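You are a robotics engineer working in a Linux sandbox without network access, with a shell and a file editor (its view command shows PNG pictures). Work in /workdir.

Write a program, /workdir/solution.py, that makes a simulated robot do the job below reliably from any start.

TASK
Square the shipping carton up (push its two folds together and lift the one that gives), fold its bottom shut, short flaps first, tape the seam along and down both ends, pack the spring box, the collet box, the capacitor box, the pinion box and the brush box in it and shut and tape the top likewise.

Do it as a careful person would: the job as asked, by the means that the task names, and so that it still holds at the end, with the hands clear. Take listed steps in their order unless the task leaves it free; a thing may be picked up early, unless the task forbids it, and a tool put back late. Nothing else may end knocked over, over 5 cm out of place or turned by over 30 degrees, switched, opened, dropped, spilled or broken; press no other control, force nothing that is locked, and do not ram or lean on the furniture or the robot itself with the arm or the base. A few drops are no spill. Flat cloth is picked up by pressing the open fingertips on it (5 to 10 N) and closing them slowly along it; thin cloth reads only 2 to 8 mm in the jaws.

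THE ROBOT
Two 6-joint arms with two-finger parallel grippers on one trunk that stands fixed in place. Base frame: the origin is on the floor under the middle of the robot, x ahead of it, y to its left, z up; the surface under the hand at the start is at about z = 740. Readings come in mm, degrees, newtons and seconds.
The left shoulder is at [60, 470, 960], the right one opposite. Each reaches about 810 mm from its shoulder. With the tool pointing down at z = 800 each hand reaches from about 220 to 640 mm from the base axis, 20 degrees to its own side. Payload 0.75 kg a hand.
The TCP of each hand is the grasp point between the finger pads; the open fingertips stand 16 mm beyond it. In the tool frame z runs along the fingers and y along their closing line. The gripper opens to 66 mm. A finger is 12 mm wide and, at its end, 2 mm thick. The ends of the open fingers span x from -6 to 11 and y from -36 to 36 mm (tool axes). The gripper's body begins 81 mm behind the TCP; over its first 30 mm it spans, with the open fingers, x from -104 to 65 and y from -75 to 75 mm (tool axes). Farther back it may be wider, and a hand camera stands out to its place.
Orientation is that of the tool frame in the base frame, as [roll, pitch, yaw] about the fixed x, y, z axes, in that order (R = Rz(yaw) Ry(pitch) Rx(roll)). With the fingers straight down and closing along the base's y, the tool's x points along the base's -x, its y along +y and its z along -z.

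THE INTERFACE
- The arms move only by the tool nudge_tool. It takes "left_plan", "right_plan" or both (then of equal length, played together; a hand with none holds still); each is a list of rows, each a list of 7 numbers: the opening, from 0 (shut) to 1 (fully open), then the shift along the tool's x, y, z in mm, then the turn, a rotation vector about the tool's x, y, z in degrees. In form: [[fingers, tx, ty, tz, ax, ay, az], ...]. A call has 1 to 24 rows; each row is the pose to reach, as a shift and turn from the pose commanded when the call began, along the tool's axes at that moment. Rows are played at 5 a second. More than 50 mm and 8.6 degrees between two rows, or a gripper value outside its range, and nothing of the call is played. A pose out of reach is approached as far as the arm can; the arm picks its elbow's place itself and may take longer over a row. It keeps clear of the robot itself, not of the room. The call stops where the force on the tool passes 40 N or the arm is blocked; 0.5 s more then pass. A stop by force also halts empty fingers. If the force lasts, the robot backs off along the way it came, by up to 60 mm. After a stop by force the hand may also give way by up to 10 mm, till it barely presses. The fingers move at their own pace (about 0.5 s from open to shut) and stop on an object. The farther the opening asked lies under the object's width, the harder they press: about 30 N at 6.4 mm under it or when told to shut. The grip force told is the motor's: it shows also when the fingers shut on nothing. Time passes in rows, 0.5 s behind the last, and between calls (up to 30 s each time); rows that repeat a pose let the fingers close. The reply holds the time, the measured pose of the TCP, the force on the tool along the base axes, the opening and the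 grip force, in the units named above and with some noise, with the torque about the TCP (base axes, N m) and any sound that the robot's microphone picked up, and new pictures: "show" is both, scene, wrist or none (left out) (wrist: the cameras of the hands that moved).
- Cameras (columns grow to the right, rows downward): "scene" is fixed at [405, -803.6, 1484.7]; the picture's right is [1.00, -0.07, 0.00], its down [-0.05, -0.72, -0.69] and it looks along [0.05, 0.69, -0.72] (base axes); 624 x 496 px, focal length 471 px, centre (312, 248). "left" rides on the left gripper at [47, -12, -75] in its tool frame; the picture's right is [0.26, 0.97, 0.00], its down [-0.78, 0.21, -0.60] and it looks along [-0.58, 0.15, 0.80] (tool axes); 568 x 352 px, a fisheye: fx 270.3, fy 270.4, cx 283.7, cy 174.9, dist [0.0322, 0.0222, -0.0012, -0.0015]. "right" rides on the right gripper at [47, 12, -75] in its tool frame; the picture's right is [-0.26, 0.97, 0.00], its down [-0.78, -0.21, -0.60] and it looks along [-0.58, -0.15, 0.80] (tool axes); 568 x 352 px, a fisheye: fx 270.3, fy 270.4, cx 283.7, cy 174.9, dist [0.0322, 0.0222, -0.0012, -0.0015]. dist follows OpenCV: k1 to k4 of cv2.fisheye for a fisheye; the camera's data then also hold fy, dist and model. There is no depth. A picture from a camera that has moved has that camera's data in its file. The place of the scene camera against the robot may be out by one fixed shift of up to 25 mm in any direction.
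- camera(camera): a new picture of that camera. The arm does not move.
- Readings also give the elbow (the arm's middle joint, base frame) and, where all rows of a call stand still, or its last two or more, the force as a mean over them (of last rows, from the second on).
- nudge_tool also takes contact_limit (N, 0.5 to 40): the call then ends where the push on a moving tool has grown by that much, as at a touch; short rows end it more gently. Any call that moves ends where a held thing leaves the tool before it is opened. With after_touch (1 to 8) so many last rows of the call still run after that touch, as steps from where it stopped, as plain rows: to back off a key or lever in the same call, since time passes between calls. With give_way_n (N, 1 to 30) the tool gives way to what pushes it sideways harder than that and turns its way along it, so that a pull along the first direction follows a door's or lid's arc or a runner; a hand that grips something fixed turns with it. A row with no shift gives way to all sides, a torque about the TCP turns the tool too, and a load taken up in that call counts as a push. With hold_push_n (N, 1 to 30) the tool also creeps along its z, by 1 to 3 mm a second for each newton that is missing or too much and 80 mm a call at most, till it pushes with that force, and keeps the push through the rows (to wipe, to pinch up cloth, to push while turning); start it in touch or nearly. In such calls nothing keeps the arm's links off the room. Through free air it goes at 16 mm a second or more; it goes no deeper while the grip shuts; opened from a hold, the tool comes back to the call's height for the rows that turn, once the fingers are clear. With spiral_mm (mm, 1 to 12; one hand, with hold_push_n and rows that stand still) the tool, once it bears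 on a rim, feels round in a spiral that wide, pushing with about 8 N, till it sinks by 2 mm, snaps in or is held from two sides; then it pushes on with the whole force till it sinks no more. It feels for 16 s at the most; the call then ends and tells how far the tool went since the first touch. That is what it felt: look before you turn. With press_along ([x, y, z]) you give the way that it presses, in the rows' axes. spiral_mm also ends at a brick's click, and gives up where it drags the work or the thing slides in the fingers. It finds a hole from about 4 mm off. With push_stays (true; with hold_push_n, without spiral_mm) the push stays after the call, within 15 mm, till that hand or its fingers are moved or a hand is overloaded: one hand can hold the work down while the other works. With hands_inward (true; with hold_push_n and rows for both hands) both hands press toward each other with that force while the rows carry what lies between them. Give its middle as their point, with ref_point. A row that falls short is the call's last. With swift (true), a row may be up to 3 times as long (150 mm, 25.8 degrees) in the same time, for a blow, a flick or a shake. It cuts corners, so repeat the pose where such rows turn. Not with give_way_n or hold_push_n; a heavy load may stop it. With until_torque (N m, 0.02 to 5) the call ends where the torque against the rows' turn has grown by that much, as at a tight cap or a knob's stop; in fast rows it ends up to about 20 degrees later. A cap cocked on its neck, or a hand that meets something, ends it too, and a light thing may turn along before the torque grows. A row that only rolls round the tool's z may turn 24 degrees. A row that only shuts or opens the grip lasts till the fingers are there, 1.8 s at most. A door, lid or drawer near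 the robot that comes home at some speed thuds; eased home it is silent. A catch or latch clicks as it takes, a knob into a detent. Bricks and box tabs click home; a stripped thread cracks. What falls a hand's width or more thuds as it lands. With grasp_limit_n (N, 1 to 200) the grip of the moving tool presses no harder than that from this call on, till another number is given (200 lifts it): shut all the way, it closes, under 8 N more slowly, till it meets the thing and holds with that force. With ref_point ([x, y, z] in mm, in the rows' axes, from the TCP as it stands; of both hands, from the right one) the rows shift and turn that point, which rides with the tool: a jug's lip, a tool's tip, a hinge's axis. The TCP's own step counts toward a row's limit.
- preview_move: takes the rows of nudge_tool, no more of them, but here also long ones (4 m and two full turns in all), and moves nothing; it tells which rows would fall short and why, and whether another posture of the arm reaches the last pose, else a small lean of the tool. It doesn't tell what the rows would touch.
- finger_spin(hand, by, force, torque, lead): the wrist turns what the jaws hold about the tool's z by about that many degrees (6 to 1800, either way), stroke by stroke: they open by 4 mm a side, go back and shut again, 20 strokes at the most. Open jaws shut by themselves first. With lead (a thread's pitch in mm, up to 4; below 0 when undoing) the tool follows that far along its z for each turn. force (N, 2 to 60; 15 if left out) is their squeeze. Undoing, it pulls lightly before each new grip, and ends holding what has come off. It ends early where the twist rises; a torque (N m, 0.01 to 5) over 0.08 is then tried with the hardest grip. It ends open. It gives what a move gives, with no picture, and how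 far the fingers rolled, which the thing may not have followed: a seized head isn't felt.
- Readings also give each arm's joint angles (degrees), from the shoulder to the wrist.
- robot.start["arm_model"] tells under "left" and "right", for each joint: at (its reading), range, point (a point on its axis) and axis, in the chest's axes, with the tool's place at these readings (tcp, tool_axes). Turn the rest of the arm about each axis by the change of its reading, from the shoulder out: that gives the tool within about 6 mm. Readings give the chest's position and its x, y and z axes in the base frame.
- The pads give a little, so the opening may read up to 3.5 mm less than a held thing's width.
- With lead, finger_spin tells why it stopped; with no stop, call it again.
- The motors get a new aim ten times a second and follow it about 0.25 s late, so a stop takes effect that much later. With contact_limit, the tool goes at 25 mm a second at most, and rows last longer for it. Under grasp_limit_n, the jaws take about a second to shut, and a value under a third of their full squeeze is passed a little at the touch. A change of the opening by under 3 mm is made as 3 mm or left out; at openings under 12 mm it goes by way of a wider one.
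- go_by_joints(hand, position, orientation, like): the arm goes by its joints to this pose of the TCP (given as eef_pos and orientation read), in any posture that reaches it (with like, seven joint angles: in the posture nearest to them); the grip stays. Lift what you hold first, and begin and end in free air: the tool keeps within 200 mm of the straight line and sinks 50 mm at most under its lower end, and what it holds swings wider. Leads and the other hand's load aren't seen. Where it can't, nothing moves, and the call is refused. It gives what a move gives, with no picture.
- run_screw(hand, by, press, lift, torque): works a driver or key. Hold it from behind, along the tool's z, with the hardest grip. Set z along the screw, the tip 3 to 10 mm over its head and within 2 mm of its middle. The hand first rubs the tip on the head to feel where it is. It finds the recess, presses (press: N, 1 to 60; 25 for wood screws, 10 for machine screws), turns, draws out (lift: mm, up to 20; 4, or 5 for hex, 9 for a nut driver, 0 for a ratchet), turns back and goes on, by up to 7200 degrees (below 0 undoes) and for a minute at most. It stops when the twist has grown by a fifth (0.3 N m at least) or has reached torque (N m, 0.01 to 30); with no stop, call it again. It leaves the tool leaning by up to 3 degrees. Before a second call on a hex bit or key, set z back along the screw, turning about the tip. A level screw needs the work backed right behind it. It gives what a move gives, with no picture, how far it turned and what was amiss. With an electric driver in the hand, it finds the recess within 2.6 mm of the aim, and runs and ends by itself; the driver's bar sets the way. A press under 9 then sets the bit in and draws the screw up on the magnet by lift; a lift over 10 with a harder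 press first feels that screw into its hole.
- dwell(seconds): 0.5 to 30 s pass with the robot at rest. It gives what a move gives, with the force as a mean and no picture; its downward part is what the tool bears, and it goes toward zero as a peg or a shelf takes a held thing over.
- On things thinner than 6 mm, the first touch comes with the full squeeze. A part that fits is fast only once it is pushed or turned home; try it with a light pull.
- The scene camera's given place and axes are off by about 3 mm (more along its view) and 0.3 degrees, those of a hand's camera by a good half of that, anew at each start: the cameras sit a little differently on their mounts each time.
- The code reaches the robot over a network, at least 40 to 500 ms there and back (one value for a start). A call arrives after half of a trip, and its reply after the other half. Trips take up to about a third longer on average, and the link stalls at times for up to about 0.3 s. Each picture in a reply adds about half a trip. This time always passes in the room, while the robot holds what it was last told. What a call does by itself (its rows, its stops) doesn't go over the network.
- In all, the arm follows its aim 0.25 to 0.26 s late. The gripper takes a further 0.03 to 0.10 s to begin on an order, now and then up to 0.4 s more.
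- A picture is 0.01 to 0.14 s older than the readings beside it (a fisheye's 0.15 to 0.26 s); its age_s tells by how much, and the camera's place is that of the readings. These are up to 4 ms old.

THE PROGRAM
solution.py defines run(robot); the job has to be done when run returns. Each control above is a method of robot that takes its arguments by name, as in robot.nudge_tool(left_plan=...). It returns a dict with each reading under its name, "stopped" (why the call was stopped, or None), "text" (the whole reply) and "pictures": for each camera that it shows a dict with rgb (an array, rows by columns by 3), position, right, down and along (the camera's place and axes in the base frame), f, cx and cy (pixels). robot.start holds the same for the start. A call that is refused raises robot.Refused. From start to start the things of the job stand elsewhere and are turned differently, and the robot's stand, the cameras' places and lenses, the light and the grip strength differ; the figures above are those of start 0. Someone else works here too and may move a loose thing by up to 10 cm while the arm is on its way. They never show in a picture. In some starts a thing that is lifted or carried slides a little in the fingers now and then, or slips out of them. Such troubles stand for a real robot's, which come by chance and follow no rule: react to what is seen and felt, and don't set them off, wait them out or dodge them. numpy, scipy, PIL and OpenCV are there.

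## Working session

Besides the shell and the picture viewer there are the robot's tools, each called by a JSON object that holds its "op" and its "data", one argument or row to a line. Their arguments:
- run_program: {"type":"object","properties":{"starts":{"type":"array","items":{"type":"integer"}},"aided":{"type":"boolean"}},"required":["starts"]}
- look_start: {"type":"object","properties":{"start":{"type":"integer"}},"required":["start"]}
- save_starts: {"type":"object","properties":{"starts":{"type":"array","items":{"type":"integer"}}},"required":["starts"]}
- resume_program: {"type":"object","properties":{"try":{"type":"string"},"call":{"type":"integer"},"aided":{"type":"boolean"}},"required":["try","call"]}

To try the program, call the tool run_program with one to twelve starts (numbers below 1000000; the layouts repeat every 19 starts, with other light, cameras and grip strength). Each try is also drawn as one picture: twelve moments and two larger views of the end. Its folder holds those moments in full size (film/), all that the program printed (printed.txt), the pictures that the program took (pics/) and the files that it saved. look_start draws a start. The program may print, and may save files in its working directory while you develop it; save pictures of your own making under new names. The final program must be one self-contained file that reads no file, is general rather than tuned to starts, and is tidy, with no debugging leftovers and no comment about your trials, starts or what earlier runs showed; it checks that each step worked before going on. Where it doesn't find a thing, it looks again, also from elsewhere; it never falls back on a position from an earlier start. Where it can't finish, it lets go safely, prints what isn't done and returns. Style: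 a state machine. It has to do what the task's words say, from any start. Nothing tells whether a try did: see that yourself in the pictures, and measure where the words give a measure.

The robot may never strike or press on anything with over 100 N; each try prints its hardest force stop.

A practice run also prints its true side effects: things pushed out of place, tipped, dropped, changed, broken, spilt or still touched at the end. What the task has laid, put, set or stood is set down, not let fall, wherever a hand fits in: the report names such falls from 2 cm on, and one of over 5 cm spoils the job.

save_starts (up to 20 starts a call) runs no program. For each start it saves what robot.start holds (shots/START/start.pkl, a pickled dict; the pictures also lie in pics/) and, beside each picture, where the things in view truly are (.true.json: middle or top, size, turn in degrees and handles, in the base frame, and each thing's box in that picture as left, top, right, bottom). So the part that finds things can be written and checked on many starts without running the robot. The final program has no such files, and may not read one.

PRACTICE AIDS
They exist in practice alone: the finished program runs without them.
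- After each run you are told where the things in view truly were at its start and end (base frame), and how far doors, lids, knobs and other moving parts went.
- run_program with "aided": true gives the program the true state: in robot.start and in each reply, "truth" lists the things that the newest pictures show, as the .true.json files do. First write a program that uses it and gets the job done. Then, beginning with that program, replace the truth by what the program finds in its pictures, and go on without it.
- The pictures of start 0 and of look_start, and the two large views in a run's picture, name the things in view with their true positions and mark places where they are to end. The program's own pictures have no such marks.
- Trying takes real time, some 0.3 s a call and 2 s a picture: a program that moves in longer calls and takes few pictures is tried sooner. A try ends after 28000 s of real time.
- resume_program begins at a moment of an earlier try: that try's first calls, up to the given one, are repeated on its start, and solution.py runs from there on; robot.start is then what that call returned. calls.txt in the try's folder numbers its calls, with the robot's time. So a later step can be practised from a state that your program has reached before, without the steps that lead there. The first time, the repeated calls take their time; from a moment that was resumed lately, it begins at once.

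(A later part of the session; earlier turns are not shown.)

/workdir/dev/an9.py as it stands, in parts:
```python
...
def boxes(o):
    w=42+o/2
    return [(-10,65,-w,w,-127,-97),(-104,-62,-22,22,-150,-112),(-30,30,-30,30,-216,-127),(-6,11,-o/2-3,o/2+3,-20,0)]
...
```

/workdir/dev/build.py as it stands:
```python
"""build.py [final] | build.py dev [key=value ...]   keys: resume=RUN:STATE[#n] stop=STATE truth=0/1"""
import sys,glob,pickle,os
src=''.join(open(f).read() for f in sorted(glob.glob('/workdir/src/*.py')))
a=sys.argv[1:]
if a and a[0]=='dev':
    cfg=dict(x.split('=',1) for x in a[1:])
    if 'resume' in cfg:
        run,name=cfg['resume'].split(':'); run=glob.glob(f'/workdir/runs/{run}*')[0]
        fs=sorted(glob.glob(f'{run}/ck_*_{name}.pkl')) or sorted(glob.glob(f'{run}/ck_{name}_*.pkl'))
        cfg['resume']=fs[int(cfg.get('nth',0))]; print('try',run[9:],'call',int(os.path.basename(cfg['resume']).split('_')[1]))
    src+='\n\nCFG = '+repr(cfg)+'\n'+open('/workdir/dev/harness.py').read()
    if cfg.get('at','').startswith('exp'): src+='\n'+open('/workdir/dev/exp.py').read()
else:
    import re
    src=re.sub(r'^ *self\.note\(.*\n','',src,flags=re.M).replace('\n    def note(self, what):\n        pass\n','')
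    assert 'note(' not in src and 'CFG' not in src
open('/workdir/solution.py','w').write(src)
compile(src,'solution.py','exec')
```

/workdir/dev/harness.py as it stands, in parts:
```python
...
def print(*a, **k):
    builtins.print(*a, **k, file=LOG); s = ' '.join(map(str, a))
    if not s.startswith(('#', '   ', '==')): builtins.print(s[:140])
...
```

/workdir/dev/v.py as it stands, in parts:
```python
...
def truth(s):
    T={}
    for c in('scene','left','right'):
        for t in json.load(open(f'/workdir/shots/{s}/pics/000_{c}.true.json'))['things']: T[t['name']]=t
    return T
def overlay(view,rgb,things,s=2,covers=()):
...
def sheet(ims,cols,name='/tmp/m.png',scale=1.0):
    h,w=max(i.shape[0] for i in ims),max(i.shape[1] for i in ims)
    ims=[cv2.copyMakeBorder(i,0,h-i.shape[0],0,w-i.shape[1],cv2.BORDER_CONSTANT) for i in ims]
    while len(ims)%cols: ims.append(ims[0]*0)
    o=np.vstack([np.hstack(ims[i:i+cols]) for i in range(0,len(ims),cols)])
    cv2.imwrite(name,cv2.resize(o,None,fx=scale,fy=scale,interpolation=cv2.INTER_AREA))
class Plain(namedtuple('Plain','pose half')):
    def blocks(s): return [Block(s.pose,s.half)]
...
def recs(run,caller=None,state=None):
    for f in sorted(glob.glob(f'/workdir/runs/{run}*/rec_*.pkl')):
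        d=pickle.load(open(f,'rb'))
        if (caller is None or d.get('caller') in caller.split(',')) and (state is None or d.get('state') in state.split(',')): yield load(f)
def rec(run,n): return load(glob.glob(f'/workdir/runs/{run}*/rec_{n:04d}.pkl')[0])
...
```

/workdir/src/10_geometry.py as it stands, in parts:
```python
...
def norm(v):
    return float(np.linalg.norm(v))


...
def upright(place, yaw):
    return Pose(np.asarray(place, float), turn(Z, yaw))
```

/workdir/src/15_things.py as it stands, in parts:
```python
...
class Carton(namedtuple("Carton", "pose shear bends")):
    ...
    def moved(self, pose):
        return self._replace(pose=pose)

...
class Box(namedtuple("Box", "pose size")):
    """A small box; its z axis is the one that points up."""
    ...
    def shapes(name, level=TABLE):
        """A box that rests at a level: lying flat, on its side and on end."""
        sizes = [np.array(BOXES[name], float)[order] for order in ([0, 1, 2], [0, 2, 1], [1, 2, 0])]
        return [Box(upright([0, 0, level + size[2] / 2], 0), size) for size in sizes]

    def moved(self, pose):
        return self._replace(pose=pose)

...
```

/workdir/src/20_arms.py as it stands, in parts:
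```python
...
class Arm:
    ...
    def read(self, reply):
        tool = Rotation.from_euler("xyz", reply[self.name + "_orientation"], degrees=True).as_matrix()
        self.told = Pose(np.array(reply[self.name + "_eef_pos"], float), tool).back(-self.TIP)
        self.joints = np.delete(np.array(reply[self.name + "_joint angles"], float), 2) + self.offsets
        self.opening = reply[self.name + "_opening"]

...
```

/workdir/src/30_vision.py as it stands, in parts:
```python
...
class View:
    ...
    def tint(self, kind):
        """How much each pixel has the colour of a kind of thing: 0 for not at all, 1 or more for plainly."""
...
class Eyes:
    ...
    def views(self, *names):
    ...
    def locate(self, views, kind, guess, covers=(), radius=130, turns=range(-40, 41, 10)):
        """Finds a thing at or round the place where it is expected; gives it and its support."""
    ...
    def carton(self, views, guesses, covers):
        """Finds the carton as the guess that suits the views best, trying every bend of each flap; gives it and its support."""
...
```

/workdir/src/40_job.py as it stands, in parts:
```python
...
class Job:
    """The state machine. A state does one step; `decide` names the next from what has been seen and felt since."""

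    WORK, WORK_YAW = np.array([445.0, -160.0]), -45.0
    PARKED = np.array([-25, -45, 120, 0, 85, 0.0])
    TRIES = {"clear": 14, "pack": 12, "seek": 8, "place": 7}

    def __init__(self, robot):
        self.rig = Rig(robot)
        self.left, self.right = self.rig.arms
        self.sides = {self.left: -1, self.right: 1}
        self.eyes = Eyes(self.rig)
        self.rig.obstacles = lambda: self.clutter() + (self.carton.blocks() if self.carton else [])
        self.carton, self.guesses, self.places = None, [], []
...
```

```bash
cd /workdir; sed -n '/^== #620/,+14p' runs/121_start2010/log.txt | cut -c1-150; sed -n '/    def pick(self/,/    def clear/p' src/40_job.py | head -70; cat > /tmp/a.py <<'E'
exec(open('/workdir/dev/v.py').read())
ims=[]
for r in recs('121_start2010',state='pack'):
    if 554<r.n<630:
        print(r.name,r.caller,[v.name for v in r.views])
        if r.caller=='locate' or True:
            for v in r.views: ims.append(overlay(v,v.rgb,[('pinion',r.boxes['pinion'])],s=1))
sheet(ims[:8],4,scale=0.8)
E
python /tmp/a.py
```

```text
== #620 t=1650 r=803 pack
   locate pin 0.58 d[-6 -1  0] y1 
   find pinion none 
#630 ('picked', 'pinion', (0, 10)) r[-1  1 -1]o49 
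   locate 0.93 d[-1 -1  0] y0 w1 b2/-1/2/-1  C[ 450 -153  790] y-46 t0 w92 b-0/-51/0/-56 
#639 ('down', 'pinion') r[-1  0 -1]o49 C[ 450 -153  790] y-46 t0 w92 b2/-52/0/-56 box[  0 -43 -25] y-2 t1
   carton 0.98 d[0 0 0] y0 w1 b0/-1/-0/-0  C[ 450 -153  790] y-46 t0 w92 b-0/-51/0/-56 
== #648 t=1718 r=834 pack
   locate bru 0.90 d[7 1 0] y-0 
#655 ('picked', 'brush', (0, 0, 0, 0)) l[-1  0 -1]o35 C[ 450 -153  790] y-46 t0 w92 b0/-51/0/-56
#660 ('down', 'brush') l[ 0  1 -2]o35  box[-209   91  -38] y-43 t0
   locate bru 0.90 d[4 1 0] y-1 
== #666 t=1768 r=852 pack
   locate bru 0.88 d[-6  0  0] y-0 
#676 ('picked', 'brush', (0, 19)) r[ 0 -1 -1]o35 
    def pick(self, arm, name, grip):
        """Takes up a box; gives the hand's pose in the box's frame."""
        rig, known = self.rig, self.boxes[name]
        hand, width = known.pose @ known.grip(*grip), known.size[1 - grip[0] % 2]
        rig.begin(arm, {0: [hand.back(85), hand + 28 * Z, hand]}, self.span(known, grip) / 66)
        box = self.spot(arm, name, known)
        if astray(box, known, 25, 20) or any(box.size != known.size):
            raise Setback(f"the {name} box is not as it was")
        del self.boxes[name]
        hand, hold = box.pose @ box.grip(*grip), box.grip(*grip[:2])
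        rig.move({arm: hand + 28 * Z})
        rig.settle([arm])
        rig.move({arm: hand}, step=10)
        rig.jaws({arm: 0.0})
        self.note(("picked", name, grip))
        if abs(arm.opening + 1.5 - width) > 5:
            raise Setback(f"the fingers have missed the {name} box")
        self.held, arm.cargo = (arm, name, box, hold), np.array([[*hold.inverse().p, 42]])
        rig.move({arm: hand + (180 if self.within(box.pose.p) else 80) * Z}, step=15)
        return hold

    def set_down(self, hand, height):
        """Lowers the held box till it stands, lets go and rises by a height."""
        rig, arm = self.rig, self.held[0]
        rig.move({arm: hand + 22 * Z}, step=18)
        rig.settle([arm])
        if arm.opening < 12:
            raise Setback("the box has slipped out")
        rig.move({arm: Goal(hand, push=-2 * Z)}, step=6)
        self.note(("down", self.held[1]))
        rig.jaws({arm: (arm.opening + 11) / 66}, 3)
        self.held, arm.cargo = None, np.zeros((0, 4))
        rig.move({arm: hand + height * Z}, step=18)

    def put_back(self, place=None):
        """Sets the held box on the table, by default where it was taken from."""
        arm, name, box, hold = self.held
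        box = place or box
        self.rig.begin(arm, {0: [box.pose @ hold + 80 * Z, box.pose @ hold]})
        self.set_down(box.pose @ hold, 45)
        self.rig.move({arm: (box.pose @ hold).back(85)})
        self.spot(arm, name, box)
        self.park(arm)

    def shift_box(self, name, wish, radius, wanted):
        """Moves a box, by whichever arm can, to the free place nearest to a wished one where it is wanted."""
        box, blocks = self.boxes[name], self.clutter(but=name) + self.carton.blocks()
        places = [np.r_[place[:2], box.pose.p[2]] for place in self.places if norm(place[:2] - wish) < radius]
        places = [place for place in places if min(gap(block, place) for block in blocks) > norm(box.size[:2]) / 2 + 12]
        places.sort(key=lambda place: norm(place[:2] - wish))
        for arm in self.rig.arms:
            rating, grip = self.best_grip(arm, name, box)
            for place, yaw in itertools.product(places if rating > 0 else [], range(0, 360, 20)):
                moved = box.moved(upright(place, yaw))
                if self.rate_grip(arm, moved, grip[:2], blocks) > 6 and wanted(moved):
                    self.park(self.rig.arms[arm is self.left])
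                    self.pick(arm, name, grip)
                    self.put_back(moved)
                    return True
        return False

    def forget(self, names):
        """Has boxes and the free places looked for anew, from elsewhere."""
        self.boxes, self.places = {name: box for name, box in self.boxes.items() if name not in names}, []
        self.tries["stuck"] += 1

    def in_the_way(self, item, margin=0):
        """Whether a box lies where the carton or a hand needs room, or could not be fetched later."""
        (name, box), flat = item, self.at_opening()
        opened = Carton(upright([*self.WORK, TABLE + Carton.ON_BOTTOM], self.WORK_YAW), 90.0, (0, -55, 0, -55) + (90,) * 4)
121_start2010:561 spot ['right']Traceback (most recent call last):
  File "/tmp/a.py", line 7, in <module>
    for v in r.views: ims.append(overlay(v,v.rgb,[('pinion',r.boxes['pinion'])],s=1))
                                                            ~~~~~~~^^^^^^^^^^
KeyError: 'pinion'
```

View /tmp/m.png

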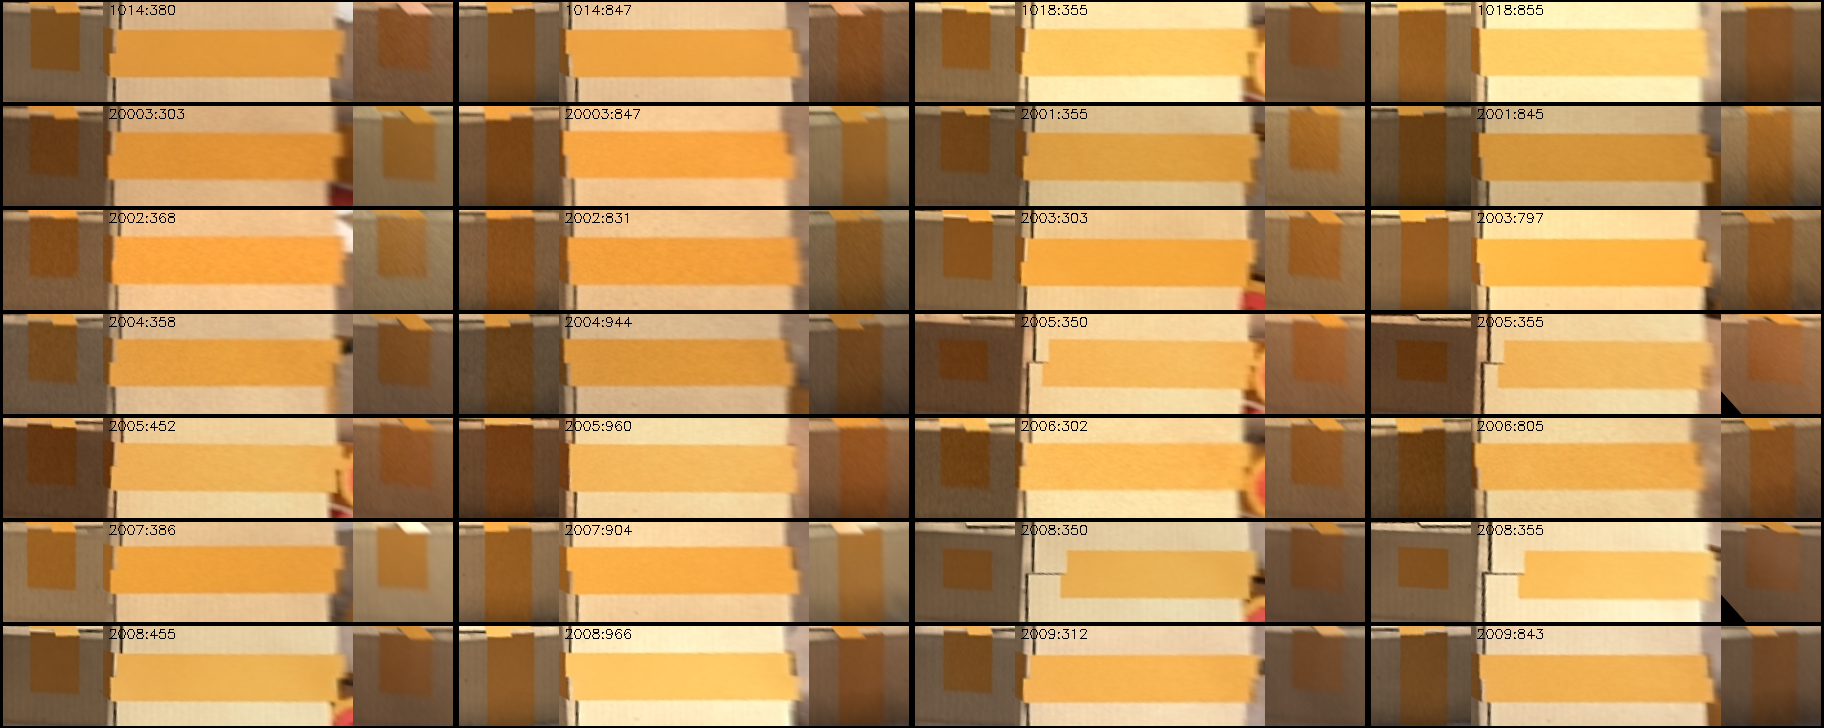

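```bash
cd /workdir; sed -n '/    def spot(self/,/    def spot_gun/p' src/40_job.py | head -30; sed -n '/^def contrasts/,/^def fit/p' src/30_vision.py;  sed -n '/^def support/,/^def /p' src/30_vision.py; cat > /tmp/a.py <<'E'
exec(open('/workdir/dev/v.py').read())
ims=[]
box=rec('121_start2010',574) if 0 else None
for r in recs('121_start2010',state='pack'):
    if 554<r.n<630 and r.caller=='spot':
        t=[x for x in r.truth if x['name']=='pinion box'][0] if isinstance(r.truth,list) else r.truth['pinion box']
        b=Box.shapes('pinion')[0]; b=b.moved(upright(np.array(t['centre'])+r.gauge,t['yaw']))
        for v in r.views:
            b2,s=r.E.locate([v],'pinion',b,r.covers+r.carton.blocks())
            print(r.name,s)
            ims.append(overlay(v,v.rgb,[('pinion',b2)],s=2)[100:600,200:900])
sheet(ims[:2]+ims[-1:],3,scale=0.8)
E
python /tmp/a.py
```

```text
    def spot(self, arm, name, guess):
        """Finds a box on the table with the camera of the hand above it, and notes its place."""
        self.boxes.pop(name, None)
        views, covers = self.eyes.views(arm.name), self.rig.obstacles()
        found = self.eyes.locate(views, name, guess, covers, 42)
        if found[1] < self.eyes.PLAIN:
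            shapes = Box.shapes(name, guess.pose.p[2] - guess.size[2] / 2)
            found = max(found, self.eyes.find(views, name, shapes, covers), key=lambda result: result[1])
        if found[1] < self.eyes.FAINT + 0.1 - 0.07 * self.tries["lost", name]:
            self.tries["lost", name] += 1
            raise Setback(f"the {name} box is not where it was")
        self.boxes[name] = found[0]
        return found[0]

    def pick(self, arm, name, grip):
        """Takes up a box; gives the hand's pose in the box's frame."""
        rig, known = self.rig, self.boxes[name]
        hand, width = known.pose @ known.grip(*grip), known.size[1 - grip[0] % 2]
        rig.begin(arm, {0: [hand.back(85), hand + 28 * Z, hand]}, self.span(known, grip) / 66)
        box = self.spot(arm, name, known)
        if astray(box, known, 25, 20) or any(box.size != known.size):
            raise Setback(f"the {name} box is not as it was")
        del self.boxes[name]
        hand, hold = box.pose @ box.grip(*grip), box.grip(*grip[:2])
        rig.move({arm: hand + 28 * Z})
        rig.settle([arm])
        rig.move({arm: hand}, step=10)
        rig.jaws({arm: 0.0})
        self.note(("picked", name, grip))
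        if abs(arm.opening + 1.5 - width) > 5:
def contrasts(view, kind, edges, reach):
    """How strongly the picture shows each edge at each whole offset along its normal; brightly lit card has little colour."""
    if not len(edges.block):
        return np.zeros((0, 2 * reach + 1))
    across = np.arange(-reach - 3, reach + 4)[:, None] * edges.normal[:, None]
    along = np.array([-1.5, 0, 1.5])[:, None, None, None] * (edges.normal[:, None, ::-1] * [1, -1])
    pixels = edges.pixel[:, None] + across + along

    def drop(image, weights):
        return ndimage.correlate1d(view.at(image, pixels).mean(0), weights, axis=1)[:, 3:-3]

    step = [0.25, 0.35, 0.4, 0, -0.4, -0.35, -0.25]
    outline = np.maximum(drop(view.tint(kind), step), 0.7 * ramp(drop(view.light, step), 0.1, 0.45) if kind == "carton" else 0)
    inner = np.tanh(np.abs(drop(view.light, [0.1, 0.35, 0.55, 0, -0.55, -0.35, -0.1])) / 0.25)
    shown = ndimage.minimum_filter1d(view.shows(pixels[1]), 5, axis=1)[:, 3:-3]
    return np.where(edges.outline[:, None], outline, 0.8 * inner) * shown


def evidence(views, kind, thing, covers=()):
    """For each point on a thing's edges: its block, whether it is on the outline, and whether its view confirms it."""
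    blocks = thing.blocks()
    edges = [edges_in(view, kind, blocks, covers) for view in views]
    confirmed = [contrasts(view, kind, found, 2).max(1) > 0.3 for view, found in zip(views, edges)]
    return np.concatenate([e.block for e in edges]), np.concatenate([e.outline for e in edges]), np.concatenate(confirmed)


def support(views, kind, thing, covers=()):
    """The share of a thing's outline that the views confirm. A scrap counts for little, the gun's handle for half."""
    block, outline, confirmed = evidence(views, kind, thing, covers)
    parts = [outline & (block == 0), outline & (block > 0)] if kind == "gun" else [outline]
    return np.mean([confirmed[part].sum() / (part.sum() + 5) for part in parts])


def merit(views, carton, covers):
    """How many of the pictures' edges a carton explains, less those that it claims in vain."""
    edges = [edges_in(view, "carton", carton.blocks(), covers) for view in views]
    return sum((np.minimum(contrasts(view, "carton", found, 3).max(1), 0.8) - 0.35) @ np.where(found.outline, 1, 0.5)
               for view, found in zip(views, edges))


def slid(thing, x):
    """The thing shifted over the table by the first two numbers and turned by the third."""
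    return thing.moved(thing.pose.turned(Z, x[2]) + [x[0], x[1], 0])


def fit(views, kind, make, spread, reaches, covers=()):
def support(views, kind, thing, covers=()):
    """The share of a thing's outline that the views confirm. A scrap counts for little, the gun's handle for half."""
    block, outline, confirmed = evidence(views, kind, thing, covers)
    parts = [outline & (block == 0), outline & (block > 0)] if kind == "gun" else [outline]
    return np.mean([confirmed[part].sum() / (part.sum() + 5) for part in parts])


def merit(views, carton, covers):
121_start2010:561 0.4
121_start2010:584 0.4666666666666667
121_start2010:605 0.5111111111111111
121_start2010:626 0.5111111111111111
```

View /tmp/m.png

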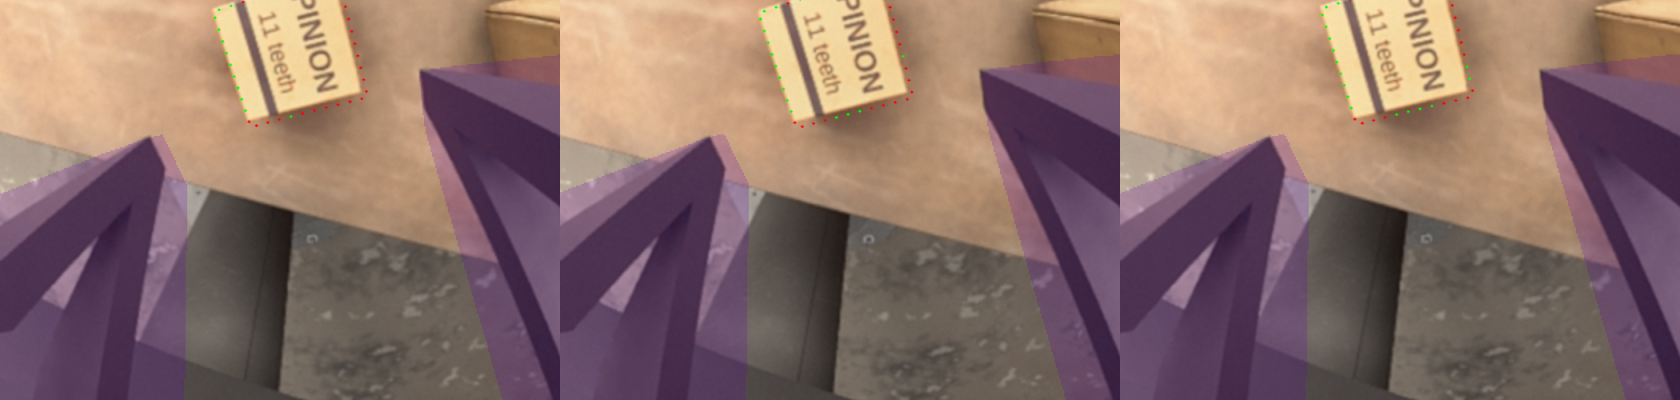

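```bash
cd /workdir; sed -n '/^class View/,/^Edges/p' src/30_vision.py | head -110; cat runs/11[123]*/log.txt runs/12[01]*/log.txt | grep "locate \(pin\|spr\|col\|cap\|bru\)" | awk '{k=$2; b=int($3*10)/10; c[k" "b]++} END {for (x in c) print x, c[x]}' | sort | tr '\n' ';'
```

```text
class View:
    """A picture, its camera, and the maps of colour that tell the things apart.

    The camera lies off its given pose by a shift and a turn `x`, which are known to within `spread`.
    """

    HUES = {"brush": (6, 0.22), "pinion": (45, 0.33), "spring": (84, 0.24), "collet": (146, 0.1), "capacitor": (232, 0.1),
            "handle": (6, 0.22), "tape": (62, 0.42)}
    FINGER = np.array([[8, -1, 2], [8, 5, 2], [31, -1, -58], [31, 26, -58], [33, -1, -80], [33, 38, -80]], float)

    def __init__(self, name, picture, correction, arms):
        self.name = name
        given = Pose(np.array(picture["position"], float), axes(picture["along"], np.array(picture["right"], float)))
        self.pose = self.given = correction @ given
        self.x, self.spread = np.zeros(6), np.repeat((0.7, 0.07) if name == "scene" else (1.5, 0.35), 3)
        self.focal = np.array([picture["f"], picture.get("fy", picture["f"])], float)
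        self.centre = np.array([picture["cx"], picture["cy"]], float) - 0.5
        self.warp = None if picture.get("dist") is None else np.r_[1, picture["dist"]][::-1]
        rgb = np.asarray(picture["rgb"], np.float32)
        self.size = np.array(rgb.shape[1::-1])
        red, green, blue = np.log(cv2.GaussianBlur(rgb, (0, 0), 0.7) + 12).transpose(2, 0, 1)
        self.light, self.chroma = (red + green + blue) / 3, np.dstack([red - green, green - blue])
        self.clear = self.unhidden(arms)
        self.table, self.tints = np.array([0.18, 0.15]), {}

    def make(self, x):
        return Pose(self.given.p + x[:3], from_vector(x[3:]) @ self.given.R)

    def adjust(self, x):
        self.x, self.pose = x, self.make(x)

    def project(self, points, pose=None):
        local = (pose or self.pose).local(points)
        if self.warp is None:
            return self.centre + self.focal * local[..., :2] / np.maximum(local[..., 2:], 1)
        radius = np.hypot(local[..., :1], local[..., 1:2]) + 1e-9
        angle = np.arctan2(radius, local[..., 2:])
        return self.centre + self.focal * local[..., :2] / radius * angle * np.polyval(self.warp, np.minimum(angle, 1.5) ** 2)

    def rays(self, pixels):
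        flat = (pixels - self.centre) / self.focal
        radius = np.hypot(flat[:, :1], flat[:, 1:]) + 1e-9
        angle = np.arctan(radius)
        for _ in range(0 if self.warp is None else 5):
            angle = radius / np.polyval(self.warp, np.minimum(angle, 1.5) ** 2)
        return np.hstack([flat / radius * np.sin(angle), np.cos(angle)]) @ self.pose.R.T

    def unhidden(self, arms):
        """1 where no part of the robot is in the picture."""
        clear = np.ones(self.size[::-1], np.float32)
        for arm in arms:
            if arm.name == self.name:
                for side in (1, -1):
                    corners = (self.FINGER + Y * arm.opening / 2) * [1, side, 1]
                    corners = arm.pose.at(np.vstack([corners, corners * [-1, 1, 1]]))
                    points = np.linspace(corners[:, None], corners, 6).reshape(-1, 3)
                    cv2.fillConvexPoly(clear, cv2.convexHull(self.project(points).astype(np.int32)), 0)
                continue
            for *place, radius in arm.balls(arm.joints, laden=False):
                if self.pose.local(place)[2] > radius:
                    pixel = self.project(place)
                    cv2.circle(clear, pixel.astype(int), int(self.focal[0] * (radius + 6) / self.pose.local(place)[2]), 0, -1)
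        return clear

    def at(self, image, pixels, beyond=cv2.BORDER_REPLICATE):
        pixels = np.asarray(pixels, np.float32)
        return cv2.remap(image, pixels.reshape(-1, *pixels.shape[-2:]), None, cv2.INTER_LINEAR,
                         borderMode=beyond).reshape(pixels.shape[:-1] + image.shape[2:])

    def shows(self, pixels):
        return self.at(self.clear, pixels, cv2.BORDER_CONSTANT) > 0.99

    def table_chroma(self, covers):
        """The chroma at places on the table that look bare."""
        points = np.array(list(itertools.product(range(380, 620, 10), range(-600, 330, 10), [TABLE])))
        pixels = self.project(points)
        bare = self.shows(pixels)
        if covers:
            bare &= cast([Block(block.pose, block.half + 15) for block in covers], self.pose.p, self.rays(pixels))[0] > 1e5
        chroma = self.at(self.chroma, pixels)[bare]
        return chroma[(chroma.min(1) > 0.06) & (chroma.max(1) < 0.45)]

    def tint(self, kind):
        """How much each pixel has the colour of a kind of thing: 0 for not at all, 1 or more for plainly."""
        if kind not in self.tints:
            chroma = self.chroma - self.table
            if kind == "carton":
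                tint = ramp(chroma @ [-0.5, 1], 0.01, 0.13) * ramp(chroma[..., 0], -0.4, -0.25)
            elif kind == "gun":
                tint = np.maximum(self.tint("handle"), self.tint("tape hue"))
            elif kind in BOXES:
                tint = np.maximum(self.tint(kind + " hue"), self.tint("glare"))
            elif kind in ("table", "glare"):
                unlike = np.linalg.norm(chroma, axis=2)
                light = self.light - np.median(self.light[unlike <= max(0.05, unlike.min())])
                if kind == "table":
                    tint = ramp(unlike, 0.12, 0.06) * ramp(light, -0.8, -0.5)
                else:
                    tint = ramp(unlike, 0.07, 0.15) * ramp(light, 0, 0.15)
            else:
                hue, least = self.HUES[kind.split()[0]]
                a, b = (chroma + [0.17, 0.13]).transpose(2, 0, 1)
                off_hue = np.abs(wrap(np.degrees(np.arctan2(b, a)) - hue))
                tint = 3 * ramp(np.hypot(a, b), least, least + 0.48) * ramp(off_hue, 26, 16)
                tint = cv2.morphologyEx(tint, cv2.MORPH_CLOSE, np.ones((3, 3)))
            self.tints[kind] = tint.astype(np.float32)
        return self.tints[kind]


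# ---------------------------------------------------------------- fitting shapes to pictures
bru 0.4 6;bru 0.8 66;bru 0.9 169;cap 0.7 2;cap 0.9 261;col 0.7 2;col 0.8 3;col 0.9 209;pin 0.4 2;pin 0.5 2;pin 0.7 1;pin 0.8 114;pin 0.9 81;spr 0.4 1;spr 0.8 65;spr 0.9 172;
```

```bash
cd /workdir; cat > /tmp/a.py <<'E'
exec(open('/workdir/dev/v.py').read())
np.set_printoptions(precision=2)
r=rec('121_start2010',561); v=r.views[0]
for p in [(255,80),(270,90),(228,92),(230,70),(300,80),(200,90),(260,125),(285,100),(150,70)]:
    print(p,v.rgb[p[1],p[0]],v.chroma[p[1],p[0]]-v.table,v.light[p[1],p[0]].round(2),v.tint('pinion')[p[1],p[0]].round(2))
un=np.linalg.norm(v.chroma-v.table,axis=2); print(v.table,np.median(v.light[un<=0.05]))
sheet([v.rgb[:,:,::-1].copy(),cv2.cvtColor((v.tint('pinion').clip(0,1)*255).astype(np.uint8),cv2.COLOR_GRAY2BGR)],2)
E
python /tmp/a.py
```

```text
(255, 80) [182 151 118] [-0.02  0.04] 5.09 0.0
(270, 90) [244 213 157] [-0.05  0.11] 5.34 0.5
(228, 92) [185 144 112] [0.05 0.05] 5.06 0.0
(230, 70) [201 158 128] [0.04 0.02] 5.14 0.0
(300, 80) [226 188 143] [-0.01  0.07] 5.23 0.0
(200, 90) [209 171 138] [0.01 0.02] 5.21 0.0
(260, 125) [194 150 112] [0.05 0.09] 5.09 0.0
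(285, 100) [238 206 153] [-0.05  0.11] 5.32 0.38
(150, 70) [233 195 158] [-0.01  0.02] 5.33 0.0
[0.19 0.18] 5.2240915
```

View /tmp/m.png

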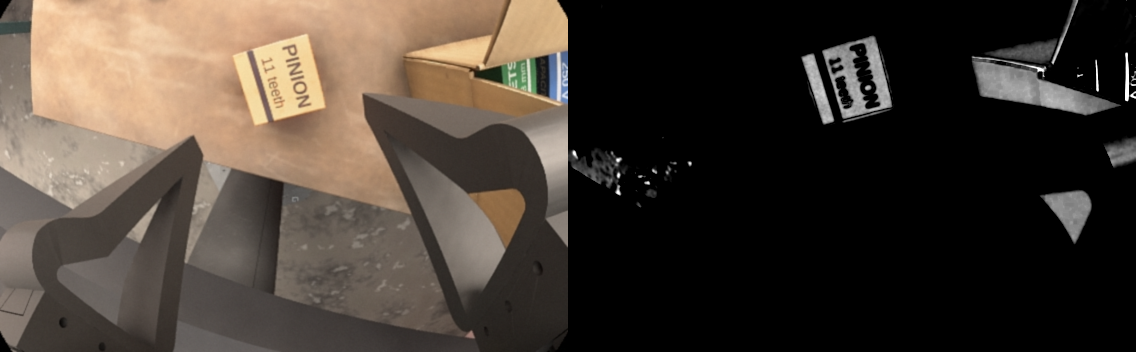

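```bash
cd /workdir; sed -i 's/TRIES = {"clear": 14, "pack": 12, "seek": 8, "place": 7}/TRIES = {"clear": 14, "pack": 12, "seek": 8, "place": 7, "slide": 7}/' src/40_job.py; grep -n 'tries\["pack"\]\|tries.clear\|del self.tries' src/40_job.py; python dev/lateral.py 121_; python dev/build.py dev
```

```text
234:        del self.tries["seek"]
266:        del self.tries["inspect"]
484:            del self.tries["pack"]
590:        del self.tries["reach"]
1035:                return self.tries.clear()
('bottom', 'top    0') 22 mean -2.1 sd 3.6 -8 5
('bottom', 'top   40') 11 mean 0.4 sd 3.1 -3 8
('bottom', 'top   40 p') 11 mean -1.6 sd 3.0 -5 4
('bottom', 'top   80') 11 mean -0.2 sd 2.8 -4 6
('bottom', 'top   80 p') 11 mean -1.4 sd 3.0 -6 4
('bottom', 'top  -40') 11 mean -3.7 sd 4.0 -10 3
('bottom', 'top  -80') 11 mean -2.5 sd 4.4 -10 4
('bottom', 'wall+ end') 11 mean -1.9 sd 3.9 -7 8
('bottom', 'wall+ start') 11 mean 0.1 sd 4.2 -5 11
('bottom', 'wall- end') 11 mean -4.0 sd 4.7 -12 4
('bottom', 'wall- start') 11 mean -4.1 sd 4.8 -11 5
('top', 'top    0') 19 mean 0.9 sd 3.8 -7 9
('top', 'top   40') 12 mean 0.5 sd 3.3 -5 9
('top', 'top   80') 10 mean 0.6 sd 4.3 -6 10
('top', 'top   80 p') 11 mean -0.1 sd 3.9 -5 7
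('top', 'top  -40') 10 mean 0.7 sd 3.6 -5 7
('top', 'top  -80') 13 mean 0.4 sd 3.6 -6 6
('top', 'wall+ end') 11 mean -2.0 sd 5.2 -11 6
('top', 'wall+ start') 11 mean 0.0 sd 4.4 -7 8
('top', 'wall- end') 11 mean 0.0 sd 4.1 -6 8
('top', 'wall- start') 11 mean 1.0 sd 4.3 -6 9
```

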